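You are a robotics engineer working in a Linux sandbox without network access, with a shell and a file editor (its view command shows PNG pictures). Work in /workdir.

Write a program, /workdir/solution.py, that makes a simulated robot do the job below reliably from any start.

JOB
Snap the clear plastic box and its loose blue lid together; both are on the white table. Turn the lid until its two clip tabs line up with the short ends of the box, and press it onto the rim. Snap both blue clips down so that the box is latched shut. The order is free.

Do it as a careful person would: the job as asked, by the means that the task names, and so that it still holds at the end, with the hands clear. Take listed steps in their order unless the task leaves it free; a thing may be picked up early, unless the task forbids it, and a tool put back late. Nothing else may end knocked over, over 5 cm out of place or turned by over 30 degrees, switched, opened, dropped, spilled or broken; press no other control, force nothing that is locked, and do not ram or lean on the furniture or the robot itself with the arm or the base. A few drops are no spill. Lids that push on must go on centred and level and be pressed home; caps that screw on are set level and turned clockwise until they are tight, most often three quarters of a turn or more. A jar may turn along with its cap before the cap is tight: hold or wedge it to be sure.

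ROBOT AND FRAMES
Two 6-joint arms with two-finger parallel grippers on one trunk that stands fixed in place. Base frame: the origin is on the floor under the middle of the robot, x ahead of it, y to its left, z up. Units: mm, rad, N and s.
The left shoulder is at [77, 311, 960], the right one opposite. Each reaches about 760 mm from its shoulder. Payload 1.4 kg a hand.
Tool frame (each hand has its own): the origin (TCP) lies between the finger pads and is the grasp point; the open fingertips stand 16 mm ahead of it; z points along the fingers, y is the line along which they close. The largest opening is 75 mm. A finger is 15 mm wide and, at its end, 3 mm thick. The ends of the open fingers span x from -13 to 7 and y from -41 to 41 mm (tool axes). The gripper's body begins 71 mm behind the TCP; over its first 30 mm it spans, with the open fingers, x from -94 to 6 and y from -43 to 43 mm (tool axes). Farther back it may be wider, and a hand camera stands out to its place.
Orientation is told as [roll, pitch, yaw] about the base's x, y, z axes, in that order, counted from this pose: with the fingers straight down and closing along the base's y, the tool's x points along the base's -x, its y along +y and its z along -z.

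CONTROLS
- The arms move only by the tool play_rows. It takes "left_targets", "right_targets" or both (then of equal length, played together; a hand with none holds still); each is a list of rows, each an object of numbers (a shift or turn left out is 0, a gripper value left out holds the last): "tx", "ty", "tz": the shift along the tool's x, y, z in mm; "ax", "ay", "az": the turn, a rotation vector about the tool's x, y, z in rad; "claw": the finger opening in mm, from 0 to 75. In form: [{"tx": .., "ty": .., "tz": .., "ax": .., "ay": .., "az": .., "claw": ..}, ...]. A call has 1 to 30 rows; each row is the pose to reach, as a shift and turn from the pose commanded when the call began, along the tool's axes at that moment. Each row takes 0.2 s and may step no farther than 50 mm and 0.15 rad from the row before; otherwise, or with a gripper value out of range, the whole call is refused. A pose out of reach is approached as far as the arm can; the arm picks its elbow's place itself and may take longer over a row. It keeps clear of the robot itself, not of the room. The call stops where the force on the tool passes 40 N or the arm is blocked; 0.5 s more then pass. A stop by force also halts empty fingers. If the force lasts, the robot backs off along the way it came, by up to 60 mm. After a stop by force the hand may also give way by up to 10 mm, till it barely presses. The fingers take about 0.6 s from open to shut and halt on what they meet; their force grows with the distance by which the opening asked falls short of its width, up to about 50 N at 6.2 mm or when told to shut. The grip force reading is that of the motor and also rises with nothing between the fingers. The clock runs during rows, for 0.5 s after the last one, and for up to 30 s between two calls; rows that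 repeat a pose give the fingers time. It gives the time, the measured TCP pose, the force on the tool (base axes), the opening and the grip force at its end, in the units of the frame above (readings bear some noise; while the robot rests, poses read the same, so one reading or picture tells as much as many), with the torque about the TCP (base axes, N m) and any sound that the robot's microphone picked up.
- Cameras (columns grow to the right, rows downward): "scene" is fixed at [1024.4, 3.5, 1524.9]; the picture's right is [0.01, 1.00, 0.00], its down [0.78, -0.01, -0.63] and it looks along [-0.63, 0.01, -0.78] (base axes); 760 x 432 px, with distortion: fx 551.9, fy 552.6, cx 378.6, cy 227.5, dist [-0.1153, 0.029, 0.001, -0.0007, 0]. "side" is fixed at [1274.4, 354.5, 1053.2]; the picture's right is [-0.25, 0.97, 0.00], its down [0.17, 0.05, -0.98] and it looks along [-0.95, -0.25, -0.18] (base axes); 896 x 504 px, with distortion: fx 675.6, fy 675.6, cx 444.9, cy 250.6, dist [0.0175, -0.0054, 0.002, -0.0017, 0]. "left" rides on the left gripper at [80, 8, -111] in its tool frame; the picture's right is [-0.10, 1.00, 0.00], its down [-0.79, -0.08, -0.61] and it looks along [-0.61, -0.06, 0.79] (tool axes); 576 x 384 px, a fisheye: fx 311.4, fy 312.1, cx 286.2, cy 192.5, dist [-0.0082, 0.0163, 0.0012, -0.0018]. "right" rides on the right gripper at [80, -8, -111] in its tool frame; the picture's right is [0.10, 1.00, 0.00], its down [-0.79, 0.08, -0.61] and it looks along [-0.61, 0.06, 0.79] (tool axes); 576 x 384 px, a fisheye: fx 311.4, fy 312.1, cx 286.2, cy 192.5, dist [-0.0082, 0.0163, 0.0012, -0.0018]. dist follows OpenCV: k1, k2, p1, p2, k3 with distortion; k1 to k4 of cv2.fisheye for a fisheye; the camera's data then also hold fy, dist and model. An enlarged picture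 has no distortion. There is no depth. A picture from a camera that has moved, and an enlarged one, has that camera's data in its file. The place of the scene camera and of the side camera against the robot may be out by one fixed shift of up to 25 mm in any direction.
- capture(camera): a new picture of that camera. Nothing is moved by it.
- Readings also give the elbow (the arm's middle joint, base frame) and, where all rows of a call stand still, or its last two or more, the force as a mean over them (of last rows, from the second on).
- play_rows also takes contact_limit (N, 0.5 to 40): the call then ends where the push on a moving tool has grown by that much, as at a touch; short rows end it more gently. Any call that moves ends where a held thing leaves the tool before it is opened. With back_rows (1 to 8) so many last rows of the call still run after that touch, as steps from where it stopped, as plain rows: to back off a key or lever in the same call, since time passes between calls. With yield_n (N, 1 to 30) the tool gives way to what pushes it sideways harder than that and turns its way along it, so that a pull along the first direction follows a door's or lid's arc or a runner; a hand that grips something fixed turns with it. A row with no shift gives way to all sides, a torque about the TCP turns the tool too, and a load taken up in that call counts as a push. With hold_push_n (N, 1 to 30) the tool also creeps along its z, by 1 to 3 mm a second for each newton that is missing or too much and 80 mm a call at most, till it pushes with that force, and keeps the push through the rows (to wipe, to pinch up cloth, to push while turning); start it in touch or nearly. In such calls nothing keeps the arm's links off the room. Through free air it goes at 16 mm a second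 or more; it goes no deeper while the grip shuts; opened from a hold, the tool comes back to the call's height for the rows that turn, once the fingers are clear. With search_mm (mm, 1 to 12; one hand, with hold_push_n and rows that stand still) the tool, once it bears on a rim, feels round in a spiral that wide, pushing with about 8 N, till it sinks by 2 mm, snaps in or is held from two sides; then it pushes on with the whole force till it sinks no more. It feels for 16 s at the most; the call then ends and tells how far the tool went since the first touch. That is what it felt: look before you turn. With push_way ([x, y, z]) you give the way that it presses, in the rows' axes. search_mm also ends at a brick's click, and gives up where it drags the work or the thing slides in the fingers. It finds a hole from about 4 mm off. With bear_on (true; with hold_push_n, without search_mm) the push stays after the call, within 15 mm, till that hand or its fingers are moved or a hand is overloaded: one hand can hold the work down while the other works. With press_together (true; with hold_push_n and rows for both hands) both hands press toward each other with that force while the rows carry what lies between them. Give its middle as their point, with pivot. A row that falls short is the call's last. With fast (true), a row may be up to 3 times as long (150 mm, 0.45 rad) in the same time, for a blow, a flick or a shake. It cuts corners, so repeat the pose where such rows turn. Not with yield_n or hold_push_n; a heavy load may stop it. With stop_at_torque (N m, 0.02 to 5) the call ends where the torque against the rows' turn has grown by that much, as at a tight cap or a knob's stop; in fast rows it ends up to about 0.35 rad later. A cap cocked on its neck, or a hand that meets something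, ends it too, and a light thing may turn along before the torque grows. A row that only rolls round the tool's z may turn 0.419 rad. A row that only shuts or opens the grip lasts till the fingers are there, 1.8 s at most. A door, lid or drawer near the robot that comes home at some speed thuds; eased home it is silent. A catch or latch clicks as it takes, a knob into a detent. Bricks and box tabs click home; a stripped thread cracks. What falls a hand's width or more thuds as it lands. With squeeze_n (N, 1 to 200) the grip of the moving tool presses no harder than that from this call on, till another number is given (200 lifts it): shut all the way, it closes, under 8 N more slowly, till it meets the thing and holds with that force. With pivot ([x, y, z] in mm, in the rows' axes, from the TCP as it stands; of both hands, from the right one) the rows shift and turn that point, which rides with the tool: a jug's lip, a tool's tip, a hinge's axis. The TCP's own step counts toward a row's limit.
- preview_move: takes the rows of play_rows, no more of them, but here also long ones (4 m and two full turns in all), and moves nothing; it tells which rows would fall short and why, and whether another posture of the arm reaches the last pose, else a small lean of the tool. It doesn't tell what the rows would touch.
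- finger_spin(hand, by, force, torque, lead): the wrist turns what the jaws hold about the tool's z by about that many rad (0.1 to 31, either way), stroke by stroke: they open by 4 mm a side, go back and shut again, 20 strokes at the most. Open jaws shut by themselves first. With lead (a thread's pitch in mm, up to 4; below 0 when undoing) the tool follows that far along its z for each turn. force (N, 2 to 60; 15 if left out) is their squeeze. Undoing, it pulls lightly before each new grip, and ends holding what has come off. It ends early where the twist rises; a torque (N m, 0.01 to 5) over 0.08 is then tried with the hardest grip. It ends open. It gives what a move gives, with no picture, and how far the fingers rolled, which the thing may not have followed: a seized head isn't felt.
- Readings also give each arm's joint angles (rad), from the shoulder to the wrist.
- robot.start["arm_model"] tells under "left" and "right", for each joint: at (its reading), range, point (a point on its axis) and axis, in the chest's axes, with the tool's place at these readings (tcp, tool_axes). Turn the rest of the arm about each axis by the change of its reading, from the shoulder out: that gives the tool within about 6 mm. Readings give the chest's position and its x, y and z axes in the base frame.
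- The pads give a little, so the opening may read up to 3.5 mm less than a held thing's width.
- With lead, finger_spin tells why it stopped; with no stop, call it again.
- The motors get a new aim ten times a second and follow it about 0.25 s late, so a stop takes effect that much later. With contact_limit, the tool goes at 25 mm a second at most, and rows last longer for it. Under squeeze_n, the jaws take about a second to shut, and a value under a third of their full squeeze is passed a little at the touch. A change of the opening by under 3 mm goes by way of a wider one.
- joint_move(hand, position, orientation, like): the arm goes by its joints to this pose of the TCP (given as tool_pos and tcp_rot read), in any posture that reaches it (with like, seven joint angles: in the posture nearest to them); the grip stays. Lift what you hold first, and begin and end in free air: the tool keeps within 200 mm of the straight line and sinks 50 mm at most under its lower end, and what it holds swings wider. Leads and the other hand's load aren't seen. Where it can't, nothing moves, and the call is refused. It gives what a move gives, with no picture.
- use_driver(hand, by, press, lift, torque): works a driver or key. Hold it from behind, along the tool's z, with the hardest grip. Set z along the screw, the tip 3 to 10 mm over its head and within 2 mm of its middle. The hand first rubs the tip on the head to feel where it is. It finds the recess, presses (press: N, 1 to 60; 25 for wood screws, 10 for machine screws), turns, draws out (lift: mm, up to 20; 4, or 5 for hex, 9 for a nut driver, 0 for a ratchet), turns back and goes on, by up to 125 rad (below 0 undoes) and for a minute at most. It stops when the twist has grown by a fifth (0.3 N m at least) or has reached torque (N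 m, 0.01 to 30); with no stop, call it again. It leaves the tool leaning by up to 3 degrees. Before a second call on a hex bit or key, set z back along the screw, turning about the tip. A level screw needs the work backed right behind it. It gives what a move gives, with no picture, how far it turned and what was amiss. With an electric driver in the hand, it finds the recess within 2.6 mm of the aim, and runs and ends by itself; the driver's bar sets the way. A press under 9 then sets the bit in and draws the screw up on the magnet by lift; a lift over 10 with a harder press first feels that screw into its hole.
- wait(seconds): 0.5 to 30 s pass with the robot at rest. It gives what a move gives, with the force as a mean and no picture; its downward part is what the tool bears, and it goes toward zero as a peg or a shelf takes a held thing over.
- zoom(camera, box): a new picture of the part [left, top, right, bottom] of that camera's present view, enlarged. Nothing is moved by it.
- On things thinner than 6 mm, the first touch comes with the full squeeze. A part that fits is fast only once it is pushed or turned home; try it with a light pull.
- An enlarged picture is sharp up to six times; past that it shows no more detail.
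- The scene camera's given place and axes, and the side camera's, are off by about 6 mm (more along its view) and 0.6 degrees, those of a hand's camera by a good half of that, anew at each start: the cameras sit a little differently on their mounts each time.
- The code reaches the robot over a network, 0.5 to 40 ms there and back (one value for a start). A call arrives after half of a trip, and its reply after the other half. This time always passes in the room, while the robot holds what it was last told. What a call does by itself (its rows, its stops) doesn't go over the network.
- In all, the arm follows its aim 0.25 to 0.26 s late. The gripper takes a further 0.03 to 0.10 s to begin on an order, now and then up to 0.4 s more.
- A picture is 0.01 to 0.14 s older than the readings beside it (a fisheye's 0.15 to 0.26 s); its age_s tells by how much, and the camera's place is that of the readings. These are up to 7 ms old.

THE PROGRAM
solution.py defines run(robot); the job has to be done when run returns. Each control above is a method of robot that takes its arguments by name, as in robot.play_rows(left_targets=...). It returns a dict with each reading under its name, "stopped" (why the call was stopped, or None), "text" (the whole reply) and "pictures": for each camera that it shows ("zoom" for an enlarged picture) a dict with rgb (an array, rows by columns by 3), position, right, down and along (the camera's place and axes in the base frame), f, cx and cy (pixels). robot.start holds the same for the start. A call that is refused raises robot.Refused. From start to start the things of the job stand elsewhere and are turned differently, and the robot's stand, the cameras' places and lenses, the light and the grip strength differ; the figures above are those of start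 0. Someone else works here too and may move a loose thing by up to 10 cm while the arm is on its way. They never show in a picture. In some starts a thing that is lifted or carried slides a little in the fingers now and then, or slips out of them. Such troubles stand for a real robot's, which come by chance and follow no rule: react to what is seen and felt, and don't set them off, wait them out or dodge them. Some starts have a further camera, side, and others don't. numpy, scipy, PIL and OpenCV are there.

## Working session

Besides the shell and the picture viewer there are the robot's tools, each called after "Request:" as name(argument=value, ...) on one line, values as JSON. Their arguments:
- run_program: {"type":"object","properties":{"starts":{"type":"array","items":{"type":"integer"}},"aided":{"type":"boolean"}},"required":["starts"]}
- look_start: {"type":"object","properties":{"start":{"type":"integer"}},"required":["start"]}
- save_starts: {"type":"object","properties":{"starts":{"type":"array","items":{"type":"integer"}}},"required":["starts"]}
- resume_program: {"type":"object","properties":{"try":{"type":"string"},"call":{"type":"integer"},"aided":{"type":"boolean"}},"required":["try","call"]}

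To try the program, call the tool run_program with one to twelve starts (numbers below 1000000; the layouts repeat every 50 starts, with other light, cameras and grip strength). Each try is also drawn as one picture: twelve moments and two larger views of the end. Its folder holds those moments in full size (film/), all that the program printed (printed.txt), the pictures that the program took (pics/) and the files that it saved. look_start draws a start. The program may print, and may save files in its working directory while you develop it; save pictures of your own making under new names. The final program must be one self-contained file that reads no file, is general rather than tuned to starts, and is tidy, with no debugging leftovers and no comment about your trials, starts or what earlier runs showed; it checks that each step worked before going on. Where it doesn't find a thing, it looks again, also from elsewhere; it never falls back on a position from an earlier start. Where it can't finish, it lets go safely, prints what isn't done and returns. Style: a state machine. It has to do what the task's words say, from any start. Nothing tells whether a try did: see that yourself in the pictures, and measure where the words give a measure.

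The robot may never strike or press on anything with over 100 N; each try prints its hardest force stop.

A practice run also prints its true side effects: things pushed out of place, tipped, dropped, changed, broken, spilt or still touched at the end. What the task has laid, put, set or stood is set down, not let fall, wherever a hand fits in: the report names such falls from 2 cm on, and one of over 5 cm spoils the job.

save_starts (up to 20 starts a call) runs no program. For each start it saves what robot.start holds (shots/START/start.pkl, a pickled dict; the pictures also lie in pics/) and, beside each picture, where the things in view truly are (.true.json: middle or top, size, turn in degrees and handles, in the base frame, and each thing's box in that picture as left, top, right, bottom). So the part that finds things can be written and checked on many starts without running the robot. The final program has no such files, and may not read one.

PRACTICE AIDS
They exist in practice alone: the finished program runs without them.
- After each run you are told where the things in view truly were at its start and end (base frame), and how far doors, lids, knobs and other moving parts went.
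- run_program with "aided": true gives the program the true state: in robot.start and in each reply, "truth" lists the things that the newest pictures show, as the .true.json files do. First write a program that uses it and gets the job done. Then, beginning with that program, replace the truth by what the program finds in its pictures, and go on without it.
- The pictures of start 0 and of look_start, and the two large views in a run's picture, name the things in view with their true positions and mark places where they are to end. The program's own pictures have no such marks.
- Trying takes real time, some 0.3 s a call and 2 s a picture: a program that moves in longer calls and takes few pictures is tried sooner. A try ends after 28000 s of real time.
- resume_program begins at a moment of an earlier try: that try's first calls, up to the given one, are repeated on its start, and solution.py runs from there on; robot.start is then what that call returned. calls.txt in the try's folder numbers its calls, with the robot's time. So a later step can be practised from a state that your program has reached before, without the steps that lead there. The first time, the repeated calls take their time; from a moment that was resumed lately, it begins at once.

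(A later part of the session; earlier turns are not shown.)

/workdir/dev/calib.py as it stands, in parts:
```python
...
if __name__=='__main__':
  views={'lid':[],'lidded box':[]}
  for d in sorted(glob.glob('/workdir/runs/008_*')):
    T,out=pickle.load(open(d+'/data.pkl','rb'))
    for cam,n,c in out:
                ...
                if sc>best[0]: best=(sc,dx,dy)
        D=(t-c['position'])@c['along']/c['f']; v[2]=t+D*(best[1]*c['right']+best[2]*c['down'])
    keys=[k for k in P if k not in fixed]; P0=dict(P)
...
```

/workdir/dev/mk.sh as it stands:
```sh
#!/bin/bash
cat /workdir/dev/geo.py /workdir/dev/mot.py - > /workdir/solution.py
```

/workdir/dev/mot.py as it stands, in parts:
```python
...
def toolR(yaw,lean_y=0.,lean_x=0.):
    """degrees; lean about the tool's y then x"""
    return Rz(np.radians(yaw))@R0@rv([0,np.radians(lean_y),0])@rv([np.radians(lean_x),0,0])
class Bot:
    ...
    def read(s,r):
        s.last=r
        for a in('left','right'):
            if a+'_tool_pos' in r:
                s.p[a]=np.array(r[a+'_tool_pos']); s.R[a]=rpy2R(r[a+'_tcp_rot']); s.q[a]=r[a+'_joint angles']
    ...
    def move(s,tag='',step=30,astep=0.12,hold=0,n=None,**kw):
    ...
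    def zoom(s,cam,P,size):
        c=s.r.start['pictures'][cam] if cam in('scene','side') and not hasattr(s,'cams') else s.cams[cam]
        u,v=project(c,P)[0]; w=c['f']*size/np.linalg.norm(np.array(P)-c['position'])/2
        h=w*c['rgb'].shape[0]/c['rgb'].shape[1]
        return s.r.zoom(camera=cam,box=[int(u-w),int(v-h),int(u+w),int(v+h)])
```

View /tmp/a.png

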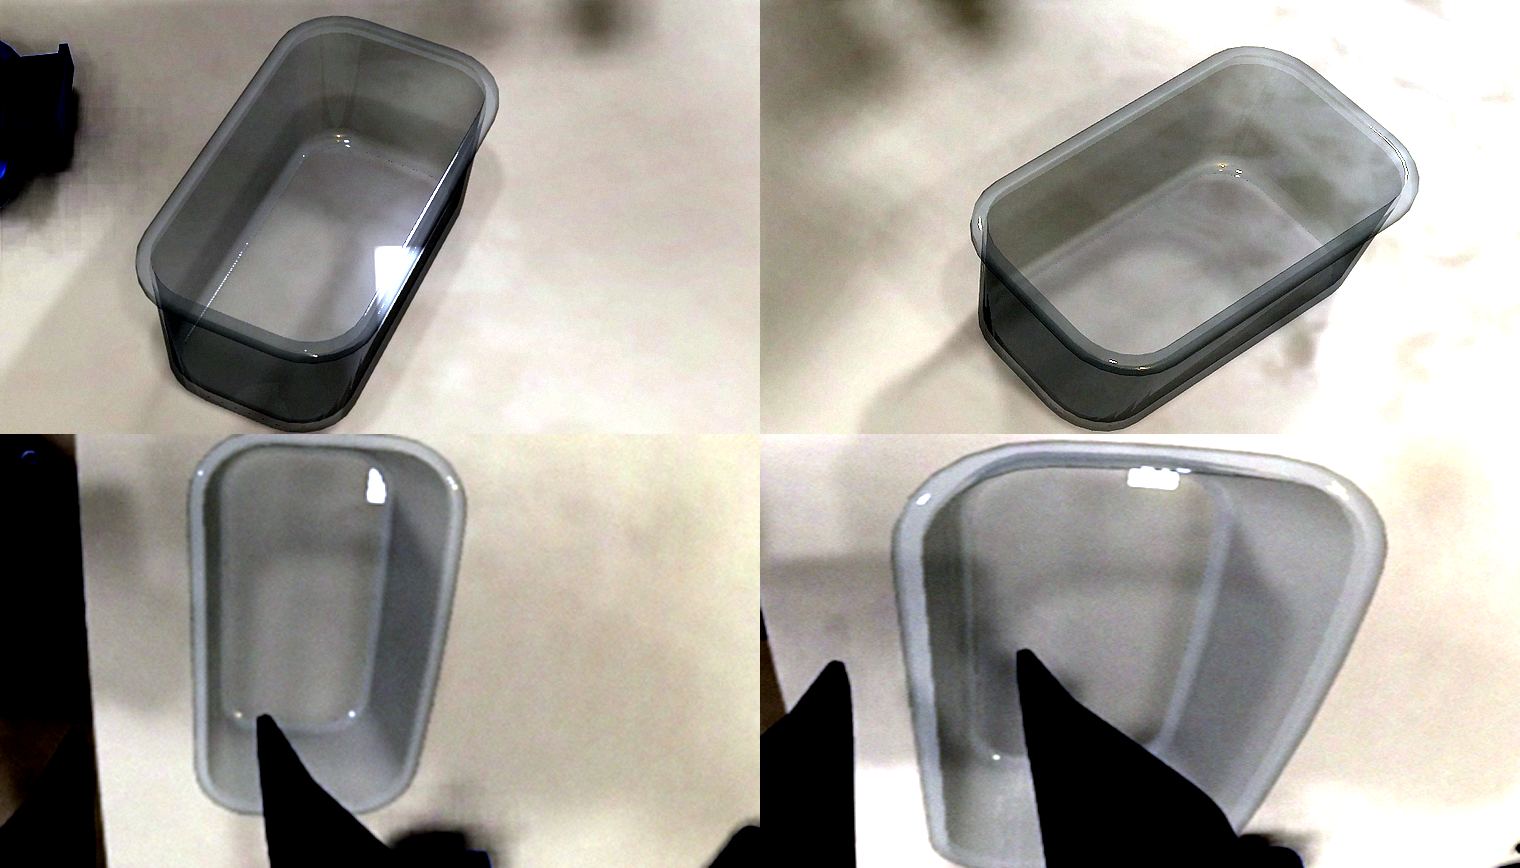

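```bash
mkdir -p /workdir/src; cd /workdir; cat > src/a_geometry.py <<'EOF'
import cv2
import numpy as np
from scipy.ndimage import gaussian_filter1d, maximum_filter1d
from scipy.spatial.transform import Rotation

TABLE_Z = 750.0
UP = np.array([0.0, 0.0, 1.0])
DEG = np.pi / 180


# ---------------------------------------------------------------- geometry

def rot(vector):
    return Rotation.from_rotvec(np.asarray(vector, float)).as_matrix()


def rotvec(matrix):
    return Rotation.from_matrix(matrix).as_rotvec()


def wrap(angle, period=2 * np.pi):
    return (angle + period / 2) % period - period / 2


class Pose:
    """A rigid frame: its axes (the columns of R) and its origin p."""

    def __init__(self, R=None, p=(0, 0, 0)):
        self.R = np.eye(3) if R is None else np.array(R, float)
        self.p = np.array(p, float)

    @staticmethod
    def flat(x, y, yaw, z=TABLE_Z):
        return Pose(rot(UP * yaw), (x, y, z))

    def __matmul__(self, other):
        if isinstance(other, Pose):
            return Pose(self.R @ other.R, self.R @ other.p + self.p)
        return np.asarray(other, float) @ self.R.T + self.p

    def inv(self):
        return Pose(self.R.T, -self.R.T @ self.p)

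    def moved(self, shift=(0, 0, 0), turn=(0, 0, 0)):
        """Shifted, and turned about its own origin, along the outer axes."""
        return Pose(rot(turn) @ self.R, self.p + shift)

    def step_to(self, other):
        """The shift and the turn, as six numbers, with which moved() gives other."""
        return np.r_[other.p - self.p, rotvec(other.R @ self.R.T)]

    def half_turned(self):
        return Pose(self.R * [-1, -1, 1], self.p)

    @property
    def yaw(self):
        return np.arctan2(self.R[1, 0], self.R[0, 0])

    @property
    def tilt(self):
        return np.arccos(np.clip(self.R[2, 2], -1, 1))


EOF
cat > src/b_vision.py <<'EOF'
# ---------------------------------------------------------------- shapes
# Both things have x along their length, z up and the origin under their middle.

def ring(half_x, half_y, radius, z):
    """The corners of a rounded rectangle, counter-clockwise."""
    angle = (np.linspace(0, 90, 6) + 90 * np.arange(4)[:, None]) * DEG
    sign = np.array([[1, 1], [-1, 1], [-1, -1], [1, -1]])
    x = sign[:, :1] * (half_x - radius) + radius * np.cos(angle)
    y = sign[:, 1:] * (half_y - radius) + radius * np.sin(angle)
    return np.c_[x.ravel(), y.ravel(), np.full(x.size, z)]


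class Shape:
    """Convex parts that make up an outline, and two rings for the coarse search."""

    def __init__(self, parts, upper, lower, blue):
        self.parts, self.upper, self.lower, self.blue = parts, upper, lower, blue
        self.points = np.vstack(parts)


HINGE_X, HINGE_Z = 80.0, 17.5
CLIP_OPEN = 98.6 * DEG
CLIP_HALF_WIDTH = 22.0
CLIP_PLATES = (((0, 8.5), (-1, 0.8)), ((6.5, 8.5), (-22.4, 0.8)),
               ((0, 13.7), (-25.5, -22.4)), ((0, 2.5), (-22.4, -16)))


def clip_point(end, angle, out, up, y=0.0):
    """A point of the clip at that end (+1 or -1), given from its hinge as when shut."""
    c, s = np.cos(angle), np.sin(angle)
    return np.array([end * (HINGE_X + out * c - up * s), y, HINGE_Z + out * s + up * c])


def clip_parts(end, angle):
    return [np.array([clip_point(end, angle, out, up, y) for out in outs for up in ups
                      for y in (-CLIP_HALF_WIDTH, CLIP_HALF_WIDTH)])
            for outs, ups in CLIP_PLATES]


def lid_shape(angles=(CLIP_OPEN, CLIP_OPEN)):
    upper, lower = ring(85, 48.9, 29.3, 15), ring(85, 48.9, 29.3, 0)
    body = np.vstack([lower, upper, ring(83.5, 47.4, 27.8, 16.6), ring(81, 44.9, 25.3, 17)])
    clips = clip_parts(1, angles[0]) + clip_parts(-1, angles[1])
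    return Shape([body] + clips, upper, lower, blue=True)


def box_shape():
    upper, lower = ring(81, 44.9, 25.5, 58.8), ring(70, 33.9, 21, 0)
    flange = np.vstack([ring(81, 44.9, 25.5, 54.7), upper, ring(78.7, 42.6, 23.2, 61)])
    walls = np.vstack([ring(76.3, 40.9, 21.4, 54.7), ring(72.2, 36.4, 22, 3), lower])
    return Shape([flange, walls], upper, lower, blue=False)


LID, BOX = lid_shape(), box_shape()


# ---------------------------------------------------------------- pictures

def sample(image, pixels):
    pixels = pixels.astype(np.float32)
    return cv2.remap(image, pixels[..., 0], pixels[..., 1], cv2.INTER_LINEAR,
                     borderMode=cv2.BORDER_REPLICATE)


class View:
    """A picture with its camera. Colours are scaled so that the table is white."""

    def __init__(self, picture):
        self.data = picture
        self.f = picture["f"]
        self.height, self.width = picture["rgb"].shape[:2]
        axes = np.array([picture["right"], picture["down"], picture["along"]], float).T
        self.pose = Pose(Rotation.from_matrix(axes).as_matrix(), picture["position"])
        rgb = picture["rgb"].astype(np.float32) + 4
        some = rgb[::4, ::4].reshape(-1, 3)
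        light = some[some[:, 0] >= np.percentile(some[:, 0], 75)]
        self.rgb = rgb / np.median(light, axis=0)

    def project(self, points):
        local = (points - self.pose.p) @ self.pose.R
        x, y, z = local[..., 0], local[..., 1], local[..., 2]
        model, k = self.data.get("model"), self.data.get("dist")
        if model == "fisheye":
            r = np.hypot(x, y) + 1e-9
            t = np.arctan2(r, z)
            t2 = np.minimum(t * t, 2.5)
            scale = t * (1 + t2 * (k[0] + t2 * (k[1] + t2 * (k[2] + t2 * k[3])))) / r
            x, y = x * scale, y * scale
        else:
            x, y = x / np.maximum(z, 1), y / np.maximum(z, 1)
            if model is not None:
                r2 = np.minimum(x * x + y * y, 2)
                scale = 1 + r2 * (k[0] + r2 * (k[1] + r2 * k[4]))
                x, y = (x * scale + 2 * k[2] * x * y + k[3] * (r2 + 2 * x * x),
                        y * scale + 2 * k[3] * x * y + k[2] * (r2 + 2 * y * y))
        return np.stack([self.data["cx"] + self.f * x,
                         self.data["cy"] + self.data.get("fy", self.f) * y], -1)

    def shows(self, pixels, margin=3):
        return ((pixels > margin) & (pixels < np.array([self.width, self.height]) - 1 - margin)).all(-1)

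    def px_per_mm(self, point):
        return self.f / np.linalg.norm(point - self.pose.p)


def blueness(rgb):
    return np.log(rgb[..., 2] / rgb[..., 0])


# ---------------------------------------------------------------- outline fit

def outline(shape, pose, view):
    """Points of the shape that lie on its outline, with their outward normals in the picture."""
    pixels = view.project(pose @ shape.points)
    rays = (pose @ shape.points - view.pose.p) @ rot_towards(pose.p - view.pose.p)
    flat = 1000 * rays[:, :2] / np.maximum(rays[:, 2:], 1)
    spacing = max(3.0, 1.5 * view.px_per_mm(pose.p))
    hulls, first = [], 0
    for part in shape.parts:
        own = flat[first:first + len(part)].astype(np.float32)
        hulls.append(first + cv2.convexHull(own, returnPoints=False)[:, 0])
        first += len(part)
    a, b = np.concatenate(hulls), np.concatenate([np.roll(h, -1) for h in hulls])
    owner = np.repeat(np.arange(len(hulls)), [len(h) for h in hulls])
    count = np.minimum(np.linalg.norm(pixels[a] - pixels[b], axis=1) / spacing + 0.5, 200).astype(int)
    share = np.concatenate([(np.arange(n) + 0.5) / max(n, 1) for n in count])[:, None]
    a, b, owner = (np.repeat(v, count) for v in (a, b, owner))
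    along = shape.points[b] - shape.points[a]
    points = shape.points[a] + share * along
    rays = (pose @ points - view.pose.p) @ rot_towards(pose.p - view.pose.p)
    clearance = 700 / np.linalg.norm(pose.p - view.pose.p)
    beside = 1000 * rays[:, :2] / np.maximum(rays[:, 2:], 1) + clearance * outward(flat[b] - flat[a])
    at = view.project(pose @ points)
    keep = view.shows(at)
    for index, hull in enumerate(hulls):
        sides = outward(flat[np.roll(hull, -1)] - flat[hull])
        covered = (beside @ sides.T - (flat[hull] * sides).sum(1)).max(1) < 0
        keep &= ~covered | (owner == index)
    normals = outward(view.project(pose @ (points + 0.01 * along)) - at)
    return points[keep], normals[keep]


def rot_towards(direction):
    z = direction / np.linalg.norm(direction)
    x = np.cross([0.6, 0.0, 0.8], z)
    x /= np.linalg.norm(x)
    return np.c_[x, np.cross(z, x), z]


def outward(along):
    return along[:, ::-1] * [1, -1] / (np.linalg.norm(along, axis=1, keepdims=True) + 1e-12)


def edge_offsets(view, blue, pixels, normals, reach, px_per_mm):
    """How far along each normal the thing's edge lies (px), and where one was found."""
    beyond = 0 if blue else int(16 * px_per_mm)
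    offsets = np.arange(-int(2 * reach) - 7, int(2 * reach) + 8 + beyond) / 2
    line = pixels[:, None] + offsets[None, :, None] * normals[:, None]
    sideways = (normals[:, ::-1] * [-1, 1])[:, None]
    profile = np.mean([sample(view.rgb, line + s * sideways) for s in (-2, -1, 0, 1, 2)], axis=0)
    inner, outer = np.roll(profile, 5, axis=1), np.roll(profile, -5, axis=1)
    rise = 2 * gaussian_filter1d(profile[..., 0], 1.6, axis=1, order=1)
    if blue:
        plausible = (blueness(inner) > 0.33) & (blueness(inner) - blueness(outer) > 0.25)
        strength = np.minimum(rise / 0.05, 1) * (plausible & (outer[..., 0] > 0.3))
    else:
        strength = np.clip(rise / profile[..., 0] / 0.02, 0, 1)
        strength *= (inner[..., 0] > 0.62 * outer[..., 0]) & (outer[..., 0] > 0.4)
        ahead = maximum_filter1d(strength, beyond + 1, axis=1, origin=-((beyond + 1) // 2))
        strength = strength * (1 - 0.5 * np.roll(ahead, -6, axis=1))
    peak = (rise >= np.roll(rise, 1, axis=1)) & (rise > np.roll(rise, -1, axis=1))
    score = strength * peak * np.exp(-0.5 * (offsets / reach) ** 2) * (np.abs(offsets) <= reach)
    best, rows = np.clip(score.argmax(1), 1, len(offsets) - 2), np.arange(len(pixels))
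    before, top, after = rise[rows, best - 1], rise[rows, best], rise[rows, best + 1]
    fine = np.clip(0.25 * (before - after) / np.minimum(before - 2 * top + after, -1e-9), -0.5, 0.5)
    return offsets[best] + fine, score[rows, best] > 0.15


class Sighting:
    """A fitted pose, its covariance (shift, turn) and the share of the outline that agrees."""

    def __init__(self, pose, covariance, support, view):
        self.pose, self.covariance, self.support, self.view = pose, covariance, support, view


def fit(shape, view, guess, shift_sigma, turn_sigma, reach_mm=(7, 5, 4, 3, 2, 1.5, 1, 1)):
    """Pulls the shape's outline onto the picture's edges."""
    pose = guess
    prior = np.diag(1 / np.r_[np.full(3, shift_sigma), turn_sigma * np.ones(3)] ** 2)
    nudges = np.diag([0.1] * 3 + [0.001] * 3)
    for reach in reach_mm:
        points, normals = outline(shape, pose, view)
        if len(points) < 20:
            return Sighting(guess, np.linalg.inv(prior), 0.0, view)
        scale = view.px_per_mm(pose.p)
        reach = max(2.0, reach * scale)
        pixels = view.project(pose @ points)
        offsets, found = edge_offsets(view, shape.blue, pixels, normals, reach, scale)
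        slope = np.array([((view.project(pose.moved(n[:3], n[3:]) @ points) - pixels) * normals).sum(1)
                          / n.sum() for n in nudges]).T
        step, pull = np.zeros(6), prior @ pose.step_to(guess)
        for width in reach * np.array([1, 0.7, 0.5, 0.35, 0.25, 0.25]):
            weight = found / (1 + ((offsets - slope @ step) / width) ** 2) ** 2 / (2 * width) ** 2
            information = slope.T @ (weight[:, None] * slope) + prior
            step = np.linalg.solve(information, slope.T @ (weight * offsets) + pull)
        pose = pose.moved(step[:3], step[3:])
    agrees = found & (np.abs(offsets - slope @ step) < max(0.8, 0.4 * scale))
    return Sighting(pose, np.linalg.inv(information), agrees.sum() / outline_count(shape, pose, view), view)


def outline_count(shape, pose, view):
    """The number of outline points that the thing would have if it were wholly in the picture."""
    hull = cv2.convexHull(view.project(pose @ shape.points).astype(np.float32))
    return max(60.0, cv2.arcLength(hull, True) / max(3.0, 1.5 * view.px_per_mm(pose.p)))


# ---------------------------------------------------------------- coarse search

CELL = 2.5
DIRECTIONS = 24


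def edge_maps(view, blue, xs, ys, z):
    """For each direction, how much each cell of a level plane looks like an edge facing that way."""
    grid = np.stack(np.broadcast_arrays(xs[:, None], ys[None, :], z), -1)
    pixels = view.project(grid)
    blur = max(0.5, 0.8 * view.px_per_mm(grid.mean((0, 1))))
    rgb = sample(cv2.GaussianBlur(view.rgb, (0, 0), blur), pixels)
    if blue:
        level, full = -np.clip(blueness(rgb), 0.25, 0.6), 0.06
    else:
        level, full = np.log(rgb[..., 0]) - 0.5 * np.log(rgb[..., 2]), 0.008
    gx, gy = np.gradient(level)
    size = np.hypot(gx, gy) + 1e-9
    weight = np.minimum(size / full, 1) * view.shows(pixels)
    if not blue:
        weight *= (size < 12 * full) * (cv2.erode(rgb[..., 0], np.ones((3, 3))) > 0.35)
    angles = np.arange(DIRECTIONS) * 2 * np.pi / DIRECTIONS
    to_camera = view.pose.p - grid
    maps, facing = [], []
    for c, s in zip(np.cos(angles), np.sin(angles)):
        agreement = np.maximum((gx * c + gy * s) / size, 0) ** 6
        maps.append(cv2.dilate((weight * agreement).astype(np.float32), np.ones((3, 3))))
        facing.append(to_camera[..., 0] * c + to_camera[..., 1] * s > (0 if blue else 0.17) * to_camera[..., 2])
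    return np.array(maps), np.array(facing)


def ring_samples(points):
    """Points spread along a ring, the direction in which each faces, and the length it stands for."""
    a, b = points[:, :2], np.roll(points[:, :2], -1, axis=0)
    count = np.tile([1, 1, 1, 1, 1, 7, 1, 1, 1, 1, 1, 3], 2)
    share = np.concatenate([(np.arange(n) + 0.5) / n for n in count])[:, None]
    length = np.repeat(np.linalg.norm(b - a, axis=1) / count, count)
    a, b = np.repeat(a, count, axis=0), np.repeat(b, count, axis=0)
    normal = outward(b - a)
    return a + share * (b - a), np.arctan2(normal[:, 1], normal[:, 0]), length / length.sum()


def search(shape, view, area, yaws, z, count):
    """The level poses within the area (x0, x1, y0, y1) whose outlines match best."""
    pad = int(100 / CELL)
    xs = np.arange(area[0] - pad * CELL, area[1] + (pad + 1) * CELL, CELL)
    ys = np.arange(area[2] - pad * CELL, area[3] + (pad + 1) * CELL, CELL)
    nx, ny = len(xs) - 2 * pad, len(ys) - 2 * pad
    scores = np.zeros((len(yaws), nx, ny), np.float32)
    for points, near_side in ((shape.upper, False), (shape.lower, True)):
        maps, facing = edge_maps(view, shape.blue, xs, ys, z + points[0, 2])
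        maps *= facing == near_side
        spots, faces, lengths = ring_samples(points)
        for score, yaw in zip(scores, yaws):
            cells = np.round(spots @ rot(UP * yaw)[:2, :2].T / CELL).astype(int) + pad
            bins = np.round((faces + yaw) / (2 * np.pi) * DIRECTIONS).astype(int) % DIRECTIONS
            for (i, j), k, length in zip(cells, bins, lengths):
                score += np.float32(length) * maps[k, i:i + nx, j:j + ny]
    best = []
    for _ in range(count):
        k, i, j = np.unravel_index(scores.argmax(), scores.shape)
        best.append((scores[k, i, j], Pose.flat(xs[pad + i], ys[pad + j], yaws[k], z)))
        scores[max(k - 1, 0):k + 2, max(i - 2, 0):i + 3, max(j - 2, 0):j + 3] = 0
    return best


def find(shape, view, area, yaws, heights=(TABLE_Z,), tilt_sigma=1 * DEG, count=4):
    """Searches the area and fits the best candidates; gives the best sighting."""
    candidates = sorted((c for z in heights for c in search(shape, view, area, yaws, z, count)),
                        key=lambda c: -c[0])[:count]
    turn_sigma = np.array([tilt_sigma, tilt_sigma, 10 * DEG])
    return max((fit(shape, view, pose, 20, turn_sigma) for _, pose in candidates), key=lambda s: s.support)


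EOF
cat > dev/lib.py <<'EOF'
import glob,pickle,json,time,sys
exec(''.join(open(f).read() for f in sorted(glob.glob('/workdir/src/[ab]_*.py'))))
np.set_printoptions(precision=2,suppress=True,linewidth=170)
def draw(shape,s,im=None):
    v=s.view
    if im is None: im=(255*(v.data['rgb'][:,:,::-1]/255.)**0.8).astype('uint8').copy()
    P,n=outline(shape,s.pose,v)
    if len(P)==0: return im
    px=v.project(s.pose@P); sc=v.px_per_mm(s.pose.p)
    o,f=edge_offsets(v,shape.blue,px,n,max(2,sc),sc)
    for q,ok in zip(px,f&(np.abs(o)<max(0.8,0.4*sc))): cv2.circle(im,(int(round(q[0])),int(round(q[1]))),0 if v.width<600 else 1,(0,255,0) if ok else (0,0,255),-1)
    return im
def loadpic(f):
    d=json.load(open(f[:-4]+'.json')); d['rgb']=cv2.imread(f)[:,:,::-1].copy(); return d
def start(i):
    s=pickle.load(open(f'/workdir/shots/{i}/start.pkl','rb'))
    T={t['name']:t for c in s['pictures'] for t in json.load(open(f'/workdir/shots/{i}/pics/000_{c}.true.json'))['things']}
    return s,{n:Pose.flat(*T[k]['centre'][:2],T[k]['yaw']*DEG) for n,k in(('lid','lid'),('box','lidded box'))}
EOF
cat > /tmp/t.py <<'EOF'
exec(open('/workdir/dev/lib.py').read())
t0=time.time()
for i in range(35):
    s,T=start(i); line=f'{i:2d}'
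    for cam in('scene','side'):
        v=View(s['pictures'][cam]); im=None
        for n,sh in(('lid',LID),('box',BOX)):
            r=find(sh,v,(280,780,-250,450),np.arange(24)*7.5*DEG)
            e=r.pose.p-T[n].p
            line+=f' | {cam[:2]} {n} {r.support:.2f} {np.linalg.norm(e):3.0f} {wrap(r.pose.yaw-T[n].yaw,np.pi)/DEG:5.1f}'+('!' if np.linalg.norm(e)>45 else ' ')
            im=draw(sh,r,im)
        cv2.imwrite(f'/tmp/d_{cam}{i}.png',im)
    print(line)
print(time.time()-t0)
EOF
python3 /tmp/t.py
```

```text
 0 | sc lid 1.04  24   0.1  | sc box 1.02  25   0.0  | si lid 1.09  22   0.6  | si box 0.78  10   0.2 
 1 | sc lid 1.11  24   0.1  | sc box 1.04  18  -0.0  | si lid 0.95  17  -0.0  | si box 0.86  10   0.5 
 2 | sc lid 1.02  33  -0.1  | sc box 0.72  27  -0.7  | si lid 1.09  27   0.5  | si box 1.00  16  -0.4 
 3 | sc lid 1.12  16   0.1  | sc box 1.12  28   0.7  | si lid 1.03   8   0.1  | si box 1.00  13   0.5 
 4 | sc lid 0.94  23   0.3  | sc box 1.00  28  -0.3  | si lid 0.94  15  -0.6  | si box 0.83  12  -1.3 
 5 | sc lid 1.09  25   0.2  | sc box 0.93  21   0.6  | si lid 1.06  30   0.2  | si box 1.00  20   1.1 
 6 | sc lid 1.09  21   0.0  | sc box 1.03  29  -0.6  | si lid 1.01  18   0.6  | si box 0.77  20  -0.4 
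 7 | sc lid 1.06  18   0.0  | sc box 0.95  27  -0.5  | si lid 0.97  20  -0.2  | si box 0.86  19  -0.3 
 8 | sc lid 1.00  21   0.6  | sc box 0.81  31   0.8  | si lid 1.01  14   0.1  | si box 0.96  11   0.5 
 9 | sc lid 1.04  15  -0.4  | sc box 1.07  24   0.4  | si lid 0.98  28   0.1  | si box 0.85  24   1.2 
10 | sc lid 1.00  25  -0.2  | sc box 1.03  30   0.3  | si lid 0.89  34  -0.0  | si box 0.87  26   0.4 
11 | sc lid 1.04  29   0.3  | sc box 1.02  23   0.3  | si lid 1.04  21   0.4  | si box 0.84  19  -0.2 
12 | sc lid 0.97   1  -0.0  | sc box 0.98   8   0.1  | si lid 1.07  16   0.3  | si box 0.51  29   0.6 
13 | sc lid 1.09  17  -0.3  | sc box 0.95  27   0.1  | si lid 1.06   7  -0.5  | si box 0.85  11  -0.2 
14 | sc lid 1.00  30  -0.0  | sc box 0.98  23   0.1  | si lid 0.97  21   0.3  | si box 1.00  24   0.2 
15 | sc lid 0.95   6  -0.4  | sc box 0.97   7  -0.1  | si lid 1.04  11  -0.3  | si box 0.87   4   0.4 
16 | sc lid 0.88  29   0.3  | sc box 1.03  32   0.1  | si lid 1.03  18  -0.0  | si box 0.91  23   0.4 
17 | sc lid 1.05  22  -0.3  | sc box 1.06  25  -0.2  | si lid 0.84  17  -0.1  | si box 0.84  11   0.1 
18 | sc lid 1.02  21  -0.2  | sc box 0.93  11  -0.0  | si lid 0.95  12   0.3  | si box 0.63  19  -0.2 
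19 | sc lid 1.00  18   0.2  | sc box 1.02  24  -0.1  | si lid 1.01  17   0.2  | si box 0.87  14   0.3 
20 | sc lid 1.01  23   0.2  | sc box 1.02  21   0.8  | si lid 1.01  19  -0.2  | si box 0.90  28  -0.2 
21 | sc lid 1.06  22   0.4  | sc box 1.06  17   0.1  | si lid 0.96  13   0.1  | si box 0.76  16  -0.9 
22 | sc lid 0.97  13  -0.2  | sc box 1.01  16  -0.5  | si lid 1.05  21   0.4  | si box 0.92  21   0.5 
23 | sc lid 0.91  18   0.5  | sc box 0.98  19   0.6  | si lid 1.05  13   0.1  | si box 0.99  19   0.0 
24 | sc lid 0.95  18   0.6  | sc box 1.06  23   0.9  | si lid 0.98  18  -0.2  | si box 0.91  20   0.1 
25 | sc lid 1.00  30  -0.3  | sc box 0.97  22   0.1  | si lid 1.06  15   0.5  | si box 1.00  15   1.2 
26 | sc lid 1.10  22   0.1  | sc box 1.00  24  -0.4  | si lid 0.74  15  -0.3  | si box 1.02  18  -0.9 
27 | sc lid 1.00  15   0.0  | sc box 0.96   9  -0.2  | si lid 1.07  20   0.2  | si box 0.92  16  -0.0 
28 | sc lid 0.97  15   0.3  | sc box 0.99  19   0.8  | si lid 1.10   9   0.2  | si box 0.75  14   0.4 
29 | sc lid 1.02  31  -0.3  | sc box 1.00  32   0.2  | si lid 1.11  26  -0.1  | si box 0.77  19   0.2 
30 | sc lid 0.99  32  -0.6  | sc box 0.98  31  -0.8  | si lid 0.94  23   0.2  | si box 0.88  14   0.4 
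31 | sc lid 1.05  36  -0.3  | sc box 1.01  28   0.1  | si lid 0.91  23   0.3  | si box 1.01  22   1.2 
32 | sc lid 1.02  12   0.1  | sc box 0.78  26   0.1  | si lid 0.95  11  -0.1  | si box 0.94   9  -0.0 
33 | sc lid 1.17  31  -0.0  | sc box 0.96  32   0.0  | si lid 0.96  23   0.2  | si box 0.95  14   0.6 
34 | sc lid 1.05  22   0.8  | sc box 0.92  22   0.9  | si lid 0.96  21   0.1  | si box 0.98  19   0.3 
122.42304921150208
```

```bash
cd /workdir
cat > dev/calib2.py <<'EOF'
exec(open('/workdir/dev/lib.py').read())
from scipy.optimize import least_squares
LP=dict(a=85,b=48.9,r=29.3,i0=0.,z1=15,i2=1.5,z2=16.6,i3=4,z3=17,px=80,pz=17.5,hw=22,u0=0,u1=8.5,w0=.8,w1=-1,pu=6.5,f0=0,f1=13.7,fw0=-22.4,fw1=-25.5,hk=-16,hu=2.5)
def mklid(P,ang=98.6):
    parts=[np.vstack([ring(P['a']-i,P['b']-i,P['r']-i,z) for i,z in((P['i0'],0),(0,P['z1']),(P['i2'],P['z2']),(P['i3'],P['z3']))])]
    c,s=np.cos(np.radians(ang)),np.sin(np.radians(ang))
    for sg in(1,-1):
        for us,ws in(((P['u0'],P['u1']),(P['w0'],P['w1'])),((P['pu'],P['u1']),(P['w0'],P['fw0'])),((P['f0'],P['f1']),(P['fw0'],P['fw1'])),((P['f0'],P['hu']),(P['hk'],P['fw0']))):
            parts.append(np.array([[sg*(P['px']+u*c-w*s),y,P['pz']+u*s+w*c] for u in us for w in ws for y in(-P['hw'],P['hw'])]))
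    return Shape(parts,LID.upper,LID.lower,True)
BP=dict(a=81,b=44.9,r=25.5,z0=54.7,z1=58.8,i2=2.3,z2=61,wa=76.3,wb=40.9,wr=21.4,ba=72.2,bb=36.4,br=22,bz=3,ca=70,cb=33.9,cr=21)
def mkbox(P):
    return Shape([np.vstack([ring(P['a'],P['b'],P['r'],P['z0']),ring(P['a'],P['b'],P['r'],P['z1']),ring(P['a']-P['i2'],P['b']-P['i2'],P['r']-P['i2'],P['z2'])]),
            np.vstack([ring(P['wa'],P['wb'],P['wr'],P['z0']),ring(P['ba'],P['bb'],P['br'],P['bz']),ring(P['ca'],P['cb'],P['cr'],0)])],BOX.upper,BOX.lower,False)
src=open('/workdir/src/b_vision.py').read()
exec(src[src.index('def outline('):src.index('def rot_towards')].replace('def outline(','def outline2(').replace('return points[keep], normals[keep]','return a[keep],b[keep],share[keep],normals[keep]'))
views={'lid':[],'lidded box':[]}
for d in sorted(glob.glob('/workdir/runs/008_*')):
    T,out=pickle.load(open(d+'/data.pkl','rb'))
    for cam,n,c in out:
        t=Pose.flat(*T[n]['centre'][:2],T[n]['yaw']*DEG); v=View(c); sh=LID if n=='lid' else BOX
        s=find(sh,v,(t.p[0]-60,t.p[0]+60,t.p[1]-60,t.p[1]+60),[t.yaw],heights=(730,750,770))
        views[n].append([v,s.pose,t,d[-9:]+cam]); 
for n,P,fn,fixed in(('lid',LP,mklid,('a','px','z3','w1','pu','hu')),('lidded box',BP,mkbox,('a','z2'))):
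    keys=[k for k in P if k not in fixed]; P0=dict(P)
    for L in(4,3,2,2):
        obs=[]; sh=fn(P)
        for v,pose,*_ in views[n]:
            a,b,f,nn=outline2(sh,pose,v); px=v.project(pose@(sh.points[a]*(1-f)+sh.points[b]*f))
            o,ok=edge_offsets(v,sh.blue,px,nn,L,v.px_per_mm(pose.p)); obs.append((a[ok],b[ok],f[ok],nn[ok],(px+o[:,None]*nn)[ok]))
        def res(x):
            Q=dict(P); Q.update({k:P[k]+x[i] for i,k in enumerate(keys)}); V=fn(Q).points; r=[[0.3*(Q[k]-P0[k]) for k in keys]]
            for m,(v,(a,b,f,nn,q)) in enumerate(zip(views[n],obs)):
                d=x[len(keys)+6*m:][:6]; pose=v[1].moved(d[3:],d[:3]/100)
                r.append(((v[0].project(pose@(V[a]*(1-f)+V[b]*f))-q)*nn).sum(1))
            return np.concatenate(r)
        o=least_squares(res,np.zeros(len(keys)+6*len(obs)),loss='cauchy',f_scale=L/4,max_nfev=8)
        x=o.x; P.update({k:P[k]+x[i] for i,k in enumerate(keys)})
        for m,v in enumerate(views[n]):
            d=x[len(keys)+6*m:][:6]; v[1]=v[1].moved(d[3:],d[:3]/100)
        print(n,L,np.median(np.abs(o.fun)),np.sqrt(np.mean(o.fun**2)))
    print({k:round(float(v),2) for k,v in P.items()})
L={v[3]:v for v in views['lid']}
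for v in views['lidded box']:
    if v[3] in L:
        l=L[v[3]]; e=(l[1].inv()@v[1]); t=(l[2].inv()@v[2]); d=t.step_to(e)
        print(v[3],d[:3],d[3:]/DEG,'ray',l[2].R.T@v[0].pose.R[:,2])
EOF
python3 dev/calib2.py
dev/mk.sh <<'EOF'
import pickle
def run(robot):
    b=Bot(robot)
    T={t['name']:t for t in robot.start['truth']}
    L=np.array(T['lid']['centre']); B=np.array(T['lidded box']['centre'])
    out=[]
    def shot(a):
        r=robot.capture(camera=a); out.append((a,b.R[a],b.p[a],b.q[a],b.cR[a],b.cp[a],r['pictures'][a]))
    g=np.array([L[0]-42,L[1],767])
    b.move('',left=dict(d=[0,0,0]))
    for R,d in((toolR(40,-20),[-30,0,130]),(toolR(90,-12),[0,0,90]),(toolR(90,-12),[0,0,40]),(toolR(90,-12),[0,0,90]),(toolR(90,-12),[-60,0,90]),(toolR(90,-12),[0,0,90]),(toolR(90,-12),[0,40,90]),(toolR(90,-12),[0,0,90]),(toolR(90,-30),[0,0,90]),(toolR(120,-10),[20,0,90]),(toolR(60,-20),[0,0,90]),(toolR(0,-25),[50,0,110]),(toolR(0,-25),[0,0,110])):
        b.move('',right=dict(R=R,p=g+d,claw=34),hold=2); shot('right')
    b.move('',right=dict(R=toolR(0),p=[330,-250,930]))
    g=np.array([B[0]-42,B[1],811])
    for R,d in((toolR(-40,-20),[0,0,100]),(toolR(-90,0),[0,0,90]),(toolR(-90,0),[0,0,40]),(toolR(0,-10),[50,0,100])):
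        b.move('',left=dict(R=R,p=g+d,claw=34),hold=2); shot('left')
    pickle.dump((T,out),open('data.pkl','wb'))
EOF
```

```text
lid 4 0.11196799056618982 0.45738335250974105
lid 3 0.10413714878896346 0.41898720553306384
lid 2 0.0945052066711018 0.3323042834111342
lid 2 0.09419161634576322 0.3301770587775221
{'a': 85.0, 'b': 48.82, 'r': 29.45, 'i0': -0.14, 'z1': 14.85, 'i2': 1.65, 'z2': 16.52, 'i3': 4.0, 'z3': 17.0, 'px': 80.0, 'pz': 17.02, 'hw': 21.96, 'u0': -0.0, 'u1': 8.74, 'w0': 0.79, 'w1': -1.0, 'pu': 6.5, 'f0': 0.06, 'f1': 13.86, 'fw0': -22.25, 'fw1': -25.42, 'hk': -15.71, 'hu': 2.5}
lidded box 4 0.15342754529364794 0.6692993120997205
lidded box 3 0.13588713512046102 0.5666587645570645
lidded box 2 0.11901789718277385 0.4838747629892138
lidded box 2 0.11118256062474068 0.45893685346929336
{'a': 81.0, 'b': 45.06, 'r': 25.84, 'z0': 54.71, 'z1': 58.87, 'i2': 2.83, 'z2': 61.0, 'wa': 76.77, 'wb': 41.1, 'wr': 23.08, 'ba': 72.16, 'bb': 36.3, 'br': 21.74, 'bz': 3.24, 'ca': 70.02, 'cb': 34.25, 'cr': 21.14}
08_start0scene [0.32 3.05 5.66] [ 0.01 -0.16 -0.26] ray [-0.01 -0.63 -0.78]
08_start0side [-3.08  8.24  3.91] [ 0.63  0.32 -0.19] ray [ 0.25 -0.95 -0.18]
08_start1scene [-1.83  3.19  5.97] [ 0.04 -0.   -0.28] ray [ 0.34 -0.62 -0.71]
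8_start10scene [-0.55  4.67  5.28] [ 0.12 -0.01  0.41] ray [ 0.01 -0.79 -0.61]
8_start10side [-5.39 -0.17  3.34] [0.05 0.25 0.41] ray [ 0.94 -0.09 -0.34]
08_start3scene [-4.45  0.7   4.97] [0.01 0.13 0.34] ray [ 0.73 -0.24 -0.64]
08_start4scene [1.89 2.39 4.97] [-0.07 -0.03 -0.39] ray [-0.3  -0.63 -0.71]
08_start4side [-5.1   2.91  2.71] [ 0.41  0.03 -0.26] ray [ 0.69 -0.7  -0.17]
08_start6scene [-2.82  2.96  7.08] [ 0.01  0.07 -0.41] ray [ 0.43 -0.53 -0.73]
08_start6side [-0.9   3.4   1.02] [0.92 0.1  0.45] ray [ 0.03 -0.97 -0.25]
```

Request:
run_program(starts=[3,11], aided=true)

```text
start 3: the program ran to its end; ended at 37 s after 36 calls; force stops 0; side effects: none; picture: runs/009_start3/film.png
truly, at the start (base frame, mm): lidded box middle [419.0, 194.0, 780.0], turned 92.0 degrees; right lid clip middle [520.0, -144.0, 775.0], turned to 98.6 degrees (shut 0.0, open 100.0); left lid clip middle [520.0, 43.0, 775.0], turned to 98.6 degrees (shut 0.0, open 100.0); lid middle [520.0, -50.0, 758.0], turned -90.0 degrees
truly, at the end (base frame, mm): lidded box middle [419.0, 194.0, 780.0], turned 92.0 degrees; right lid clip middle [520.0, -144.0, 775.0], turned to 98.6 degrees (shut 0.0, open 100.0); left lid clip middle [520.0, 43.0, 775.0], turned to 98.6 degrees (shut 0.0, open 100.0); lid middle [520.0, -50.0, 758.0], turned -90.0 degrees
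truly, parts that move: right lid clip turns from 0 (shut) to 100 (open) degrees: 98.6 at the start, 98.6 to 98.6 on the way, 98.6 at the end; left lid clip turns from 0 (shut) to 100 (open) degrees: 98.6 at the start, 98.6 to 98.6 on the way, 98.6 at the end
 left t 0.8 p [263.3 465.3 965.8] err [ 0.   0.1 -0.1] [0. 0. 0.] F [-0.8, -0.2, -0.8] w 74.7 0.2 stop None
 right t 3.1 p [446.7 -52.7 899.8] err [-1.3 -2.7  2.8] [ 0.06 -0.24 -0.62] F [-1.3, -1.8, -0.4] w 33.9 0.0 stop None
 right t 5.6 p [477.9 -49.4 860.7] err [-0.1  0.6  3.7] [-0.03 -0.67 -0.25] F [-5.7, -2.9, -0.1] w 33.9 0.0 stop None
 right t 7.0 p [478.8 -48.6 814.6] err [0.8 1.4 7.6] [ 0.09 -0.78 -0.27] F [1.1, 0.0, 0.3] w 33.9 0.1 stop None
 right t 8.3 p [473.7 -52.1 844.5] err [ -4.3  -2.1 -12.5] [-0.99  0.96 -0.31] F [-0.8, 0.9, -1.5] w 33.9 0.1 stop None
 right t 9.7 p [417.4 -52.8 851.2] err [-0.6 -2.8 -5.8] [-0.37  0.56  0.13] F [5.2, 2.3, -0.6] w 33.9 0.0 stop None
 right t 11.0 p [477.6 -51.4 859.8] err [-0.4 -1.4  2.8] [ 0.03 -0.67 -0.19] F [-6.3, -2.8, -1.0] w 33.9 0.1 stop None
 right t 12.3 p [480.1 -11.  860.9] err [ 2.1 -1.   3.9] [ 0.43 -0.56  0.18] F [-7.1, -5.1, -0.8] w 33.9 0.0 stop None
 right t 13.7 p [477.5 -50.6 852. ] err [-0.5 -0.6 -5. ] [-0.71  0.51 -0.29] F [6.0, 4.3, 1.2] w 33.9 0.1 stop None
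 right t 15.2 p [477.5 -51.3 851. ] err [-0.5 -1.3 -6. ] [-1.01  0.5  -0.28] F [5.0, 3.2, -0.1] w 33.9 0.1 stop None
 right t 17.4 p [499.5 -51.  861.4] err [ 1.5 -1.   4.4] [ 0.66 -0.53 -0.62] F [-6.6, -4.0, -1.3] w 33.9 0.2 stop None
 right t 20.1 p [475.6 -49.2 850.5] err [-2.4  0.8 -6.5] [-0.36  0.77  0.56] F [4.6, 3.4, -0.3] w 33.9 0.1 stop None
 right t 22.9 p [528.4 -48.4 881.7] err [0.4 1.6 4.7] [ 0.36 -0.38  0.46] F [-5.4, -3.0, -0.9] w 33.9 0.1 stop None
 right t 24.2 p [477.5 -51.7 870.4] err [-0.5 -1.7 -6.6] [-0.26  0.99  0.28] F [4.7, 3.3, 0.5] w 33.9 0.0 stop None
 right t 26.5 p [ 332.5 -250.   926.9] err [ 2.5  0.  -3.1] [-0.52 -0.11 -0.23] F [1.2, 0.9, -0.7] w 33.9 0.0 stop None
 left t 29.4 p [373.3 197.7 910.7] err [-3.7  3.7 -0.3] [0.71 0.09 0.3 ] F [-4.0, 1.3, -1.5] w 34.3 0.1 stop None
 left t 32.0 p [375.2 193.8 901.4] err [-1.8 -0.2  0.4] [-0.63  0.11  0.27] F [-3.8, 1.3, -0.9] w 34.3 0.0 stop None
 left t 33.3 p [376.7 193.3 854.7] err [-0.3 -0.7  3.7] [-0.69 -0.23  0.39] F [1.2, -0.7, 2.0] w 34.3 0.1 stop None
 left t 37.1 p [426.3 192.4 912.1] err [-0.7 -1.6  1.1] [-0.17 -0.08 -0.66] F [-4.1, 0.8, -0.8] w 34.3 0.2 stop None

start 11: the program ran to its end; ended at 37 s after 36 calls; force stops 0; side effects: none; picture: runs/009_start11/film.png
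truly, at the start (base frame, mm): lidded box middle [431.0, 227.0, 780.0], turned 19.0 degrees; right lid clip middle [470.0, -144.0, 775.0], turned to 98.6 degrees (shut 0.0, open 100.0); left lid clip middle [470.0, 44.0, 775.0], turned to 98.6 degrees (shut 0.0, open 100.0); lid middle [470.0, -50.0, 758.0], turned -90.0 degrees
truly, at the end (base frame, mm): lidded box middle [431.0, 227.0, 780.0], turned 19.0 degrees; right lid clip middle [470.0, -144.0, 775.0], turned to 98.6 degrees (shut 0.0, open 100.0); left lid clip middle [470.0, 44.0, 775.0], turned to 98.6 degrees (shut 0.0, open 100.0); lid middle [470.0, -50.0, 758.0], turned -90.0 degrees; beige cable usb-a plug middle [653.0, 538.0, 754.0], turned 132.0 degrees; beige cable middle [744.0, 466.0, 753.0]; thick white cable usb-a plug middle [769.0, 469.0, 754.0], turned -88.0 degrees; black phone middle [794.0, 20.0, 754.0], turned 82.0 degrees
truly, parts that move: right lid clip turns from 0 (shut) to 100 (open) degrees: 98.6 at the start, 98.6 to 98.6 on the way, 98.6 at the end; left lid clip turns from 0 (shut) to 100 (open) degrees: 98.6 at the start, 98.6 to 98.6 on the way, 98.6 at the end
 left t 0.8 p [258.2 468.6 965.9] err [0. 0. 0.] [ 0.11  0.   -0.  ] F [0.1, 0.3, -0.3] w 75.1 0.0 stop None
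 right t 3.1 p [400.5 -51.2 902.7] err [ 2.5 -1.2  5.7] [ 0.03 -0.79 -0.53] F [0.9, -0.8, 1.3] w 34.4 0.0 stop None
 right t 5.7 p [428.3 -49.  861.2] err [0.3 1.  4.2] [ 0.2  -0.5  -0.38] F [-2.3, -0.6, 0.0] w 34.4 0.2 stop None
 right t 7.0 p [429.9 -47.2 813.3] err [1.9 2.8 6.3] [ 0.32 -0.51 -0.44] F [-0.3, 0.0, 1.7] w 34.4 0.0 stop None
 right t 8.4 p [425.1 -51.3 849.2] err [-2.9 -1.3 -7.8] [-0.82  0.9  -0.15] F [1.1, 1.4, -1.6] w 34.4 0.1 stop None
 right t 9.7 p [367.5 -52.3 852.6] err [-0.5 -2.3 -4.4] [-0.25  0.78  0.18] F [3.8, 2.8, -0.2] w 34.4 0.0 stop None
 right t 11.0 p [428.1 -51.6 857.9] err [ 0.1 -1.6  0.9] [ 0.15 -0.28  0.07] F [-4.8, -2.6, -1.0] w 34.4 0.1 stop None
 right t 12.4 p [429.9 -10.2 859.8] err [ 1.9 -0.2  2.8] [ 0.72 -0.5   0.3 ] F [-5.9, -5.4, -0.2] w 34.4 0.1 stop None
 right t 13.7 p [427.2 -50.7 851.9] err [-0.8 -0.7 -5.1] [-0.48  0.56 -0.1 ] F [3.3, 3.7, -0.2] w 34.4 0.0 stop None
 right t 15.3 p [426.9 -50.4 851.1] err [-1.1 -0.4 -5.9] [-0.72  0.5  -0.22] F [-0.7, 0.9, -1.0] w 34.4 0.1 stop None
 right t 17.4 p [448.1 -50.4 860.5] err [ 0.1 -0.4  3.5] [ 0.72 -0.05 -0.78] F [-4.2, -3.9, 0.0] w 34.4 0.0 stop None
 right t 20.2 p [427.2 -48.3 852.1] err [-0.8  1.7 -4.9] [-0.21  0.8   0.72] F [2.5, 2.6, -1.1] w 34.4 0.1 stop None
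 right t 22.9 p [476.8 -49.4 880.2] err [-1.2  0.6  3.2] [ 0.57 -0.49  0.67] F [-4.9, -3.6, -0.4] w 34.4 0.2 stop None
 right t 24.3 p [427.8 -50.4 872. ] err [-0.2 -0.4 -5. ] [-0.21  0.76  0.25] F [4.2, 3.0, 0.2] w 34.4 0.1 stop None
 right t 26.4 p [ 332.2 -249.3  926.9] err [ 2.2  0.7 -3.1] [-0.4   0.11  0.  ] F [3.7, 1.0, 1.4] w 34.4 0.0 stop None
 left t 29.3 p [384.4 227.9 910.3] err [-4.6  0.9 -0.7] [0.26 0.31 0.29] F [-3.3, 1.3, -1.0] w 34.4 0.0 stop None
 left t 31.9 p [387.8 226.1 901.9] err [-1.2 -0.9  0.9] [-0.4  -0.17  0.28] F [-0.2, 1.3, -0.1] w 34.4 0.0 stop None
 left t 33.2 p [389.7 225.7 854.6] err [ 0.7 -1.3  3.6] [-0.57 -0.52  0.28] F [0.9, -0.5, 1.7] w 34.4 0.0 stop None
 left t 37.0 p [437.3 225.2 910.4] err [-1.7 -1.8 -0.6] [-0.51  0.09 -0.49] F [-3.9, -0.5, -1.1] w 34.4 0.1 stop None
```

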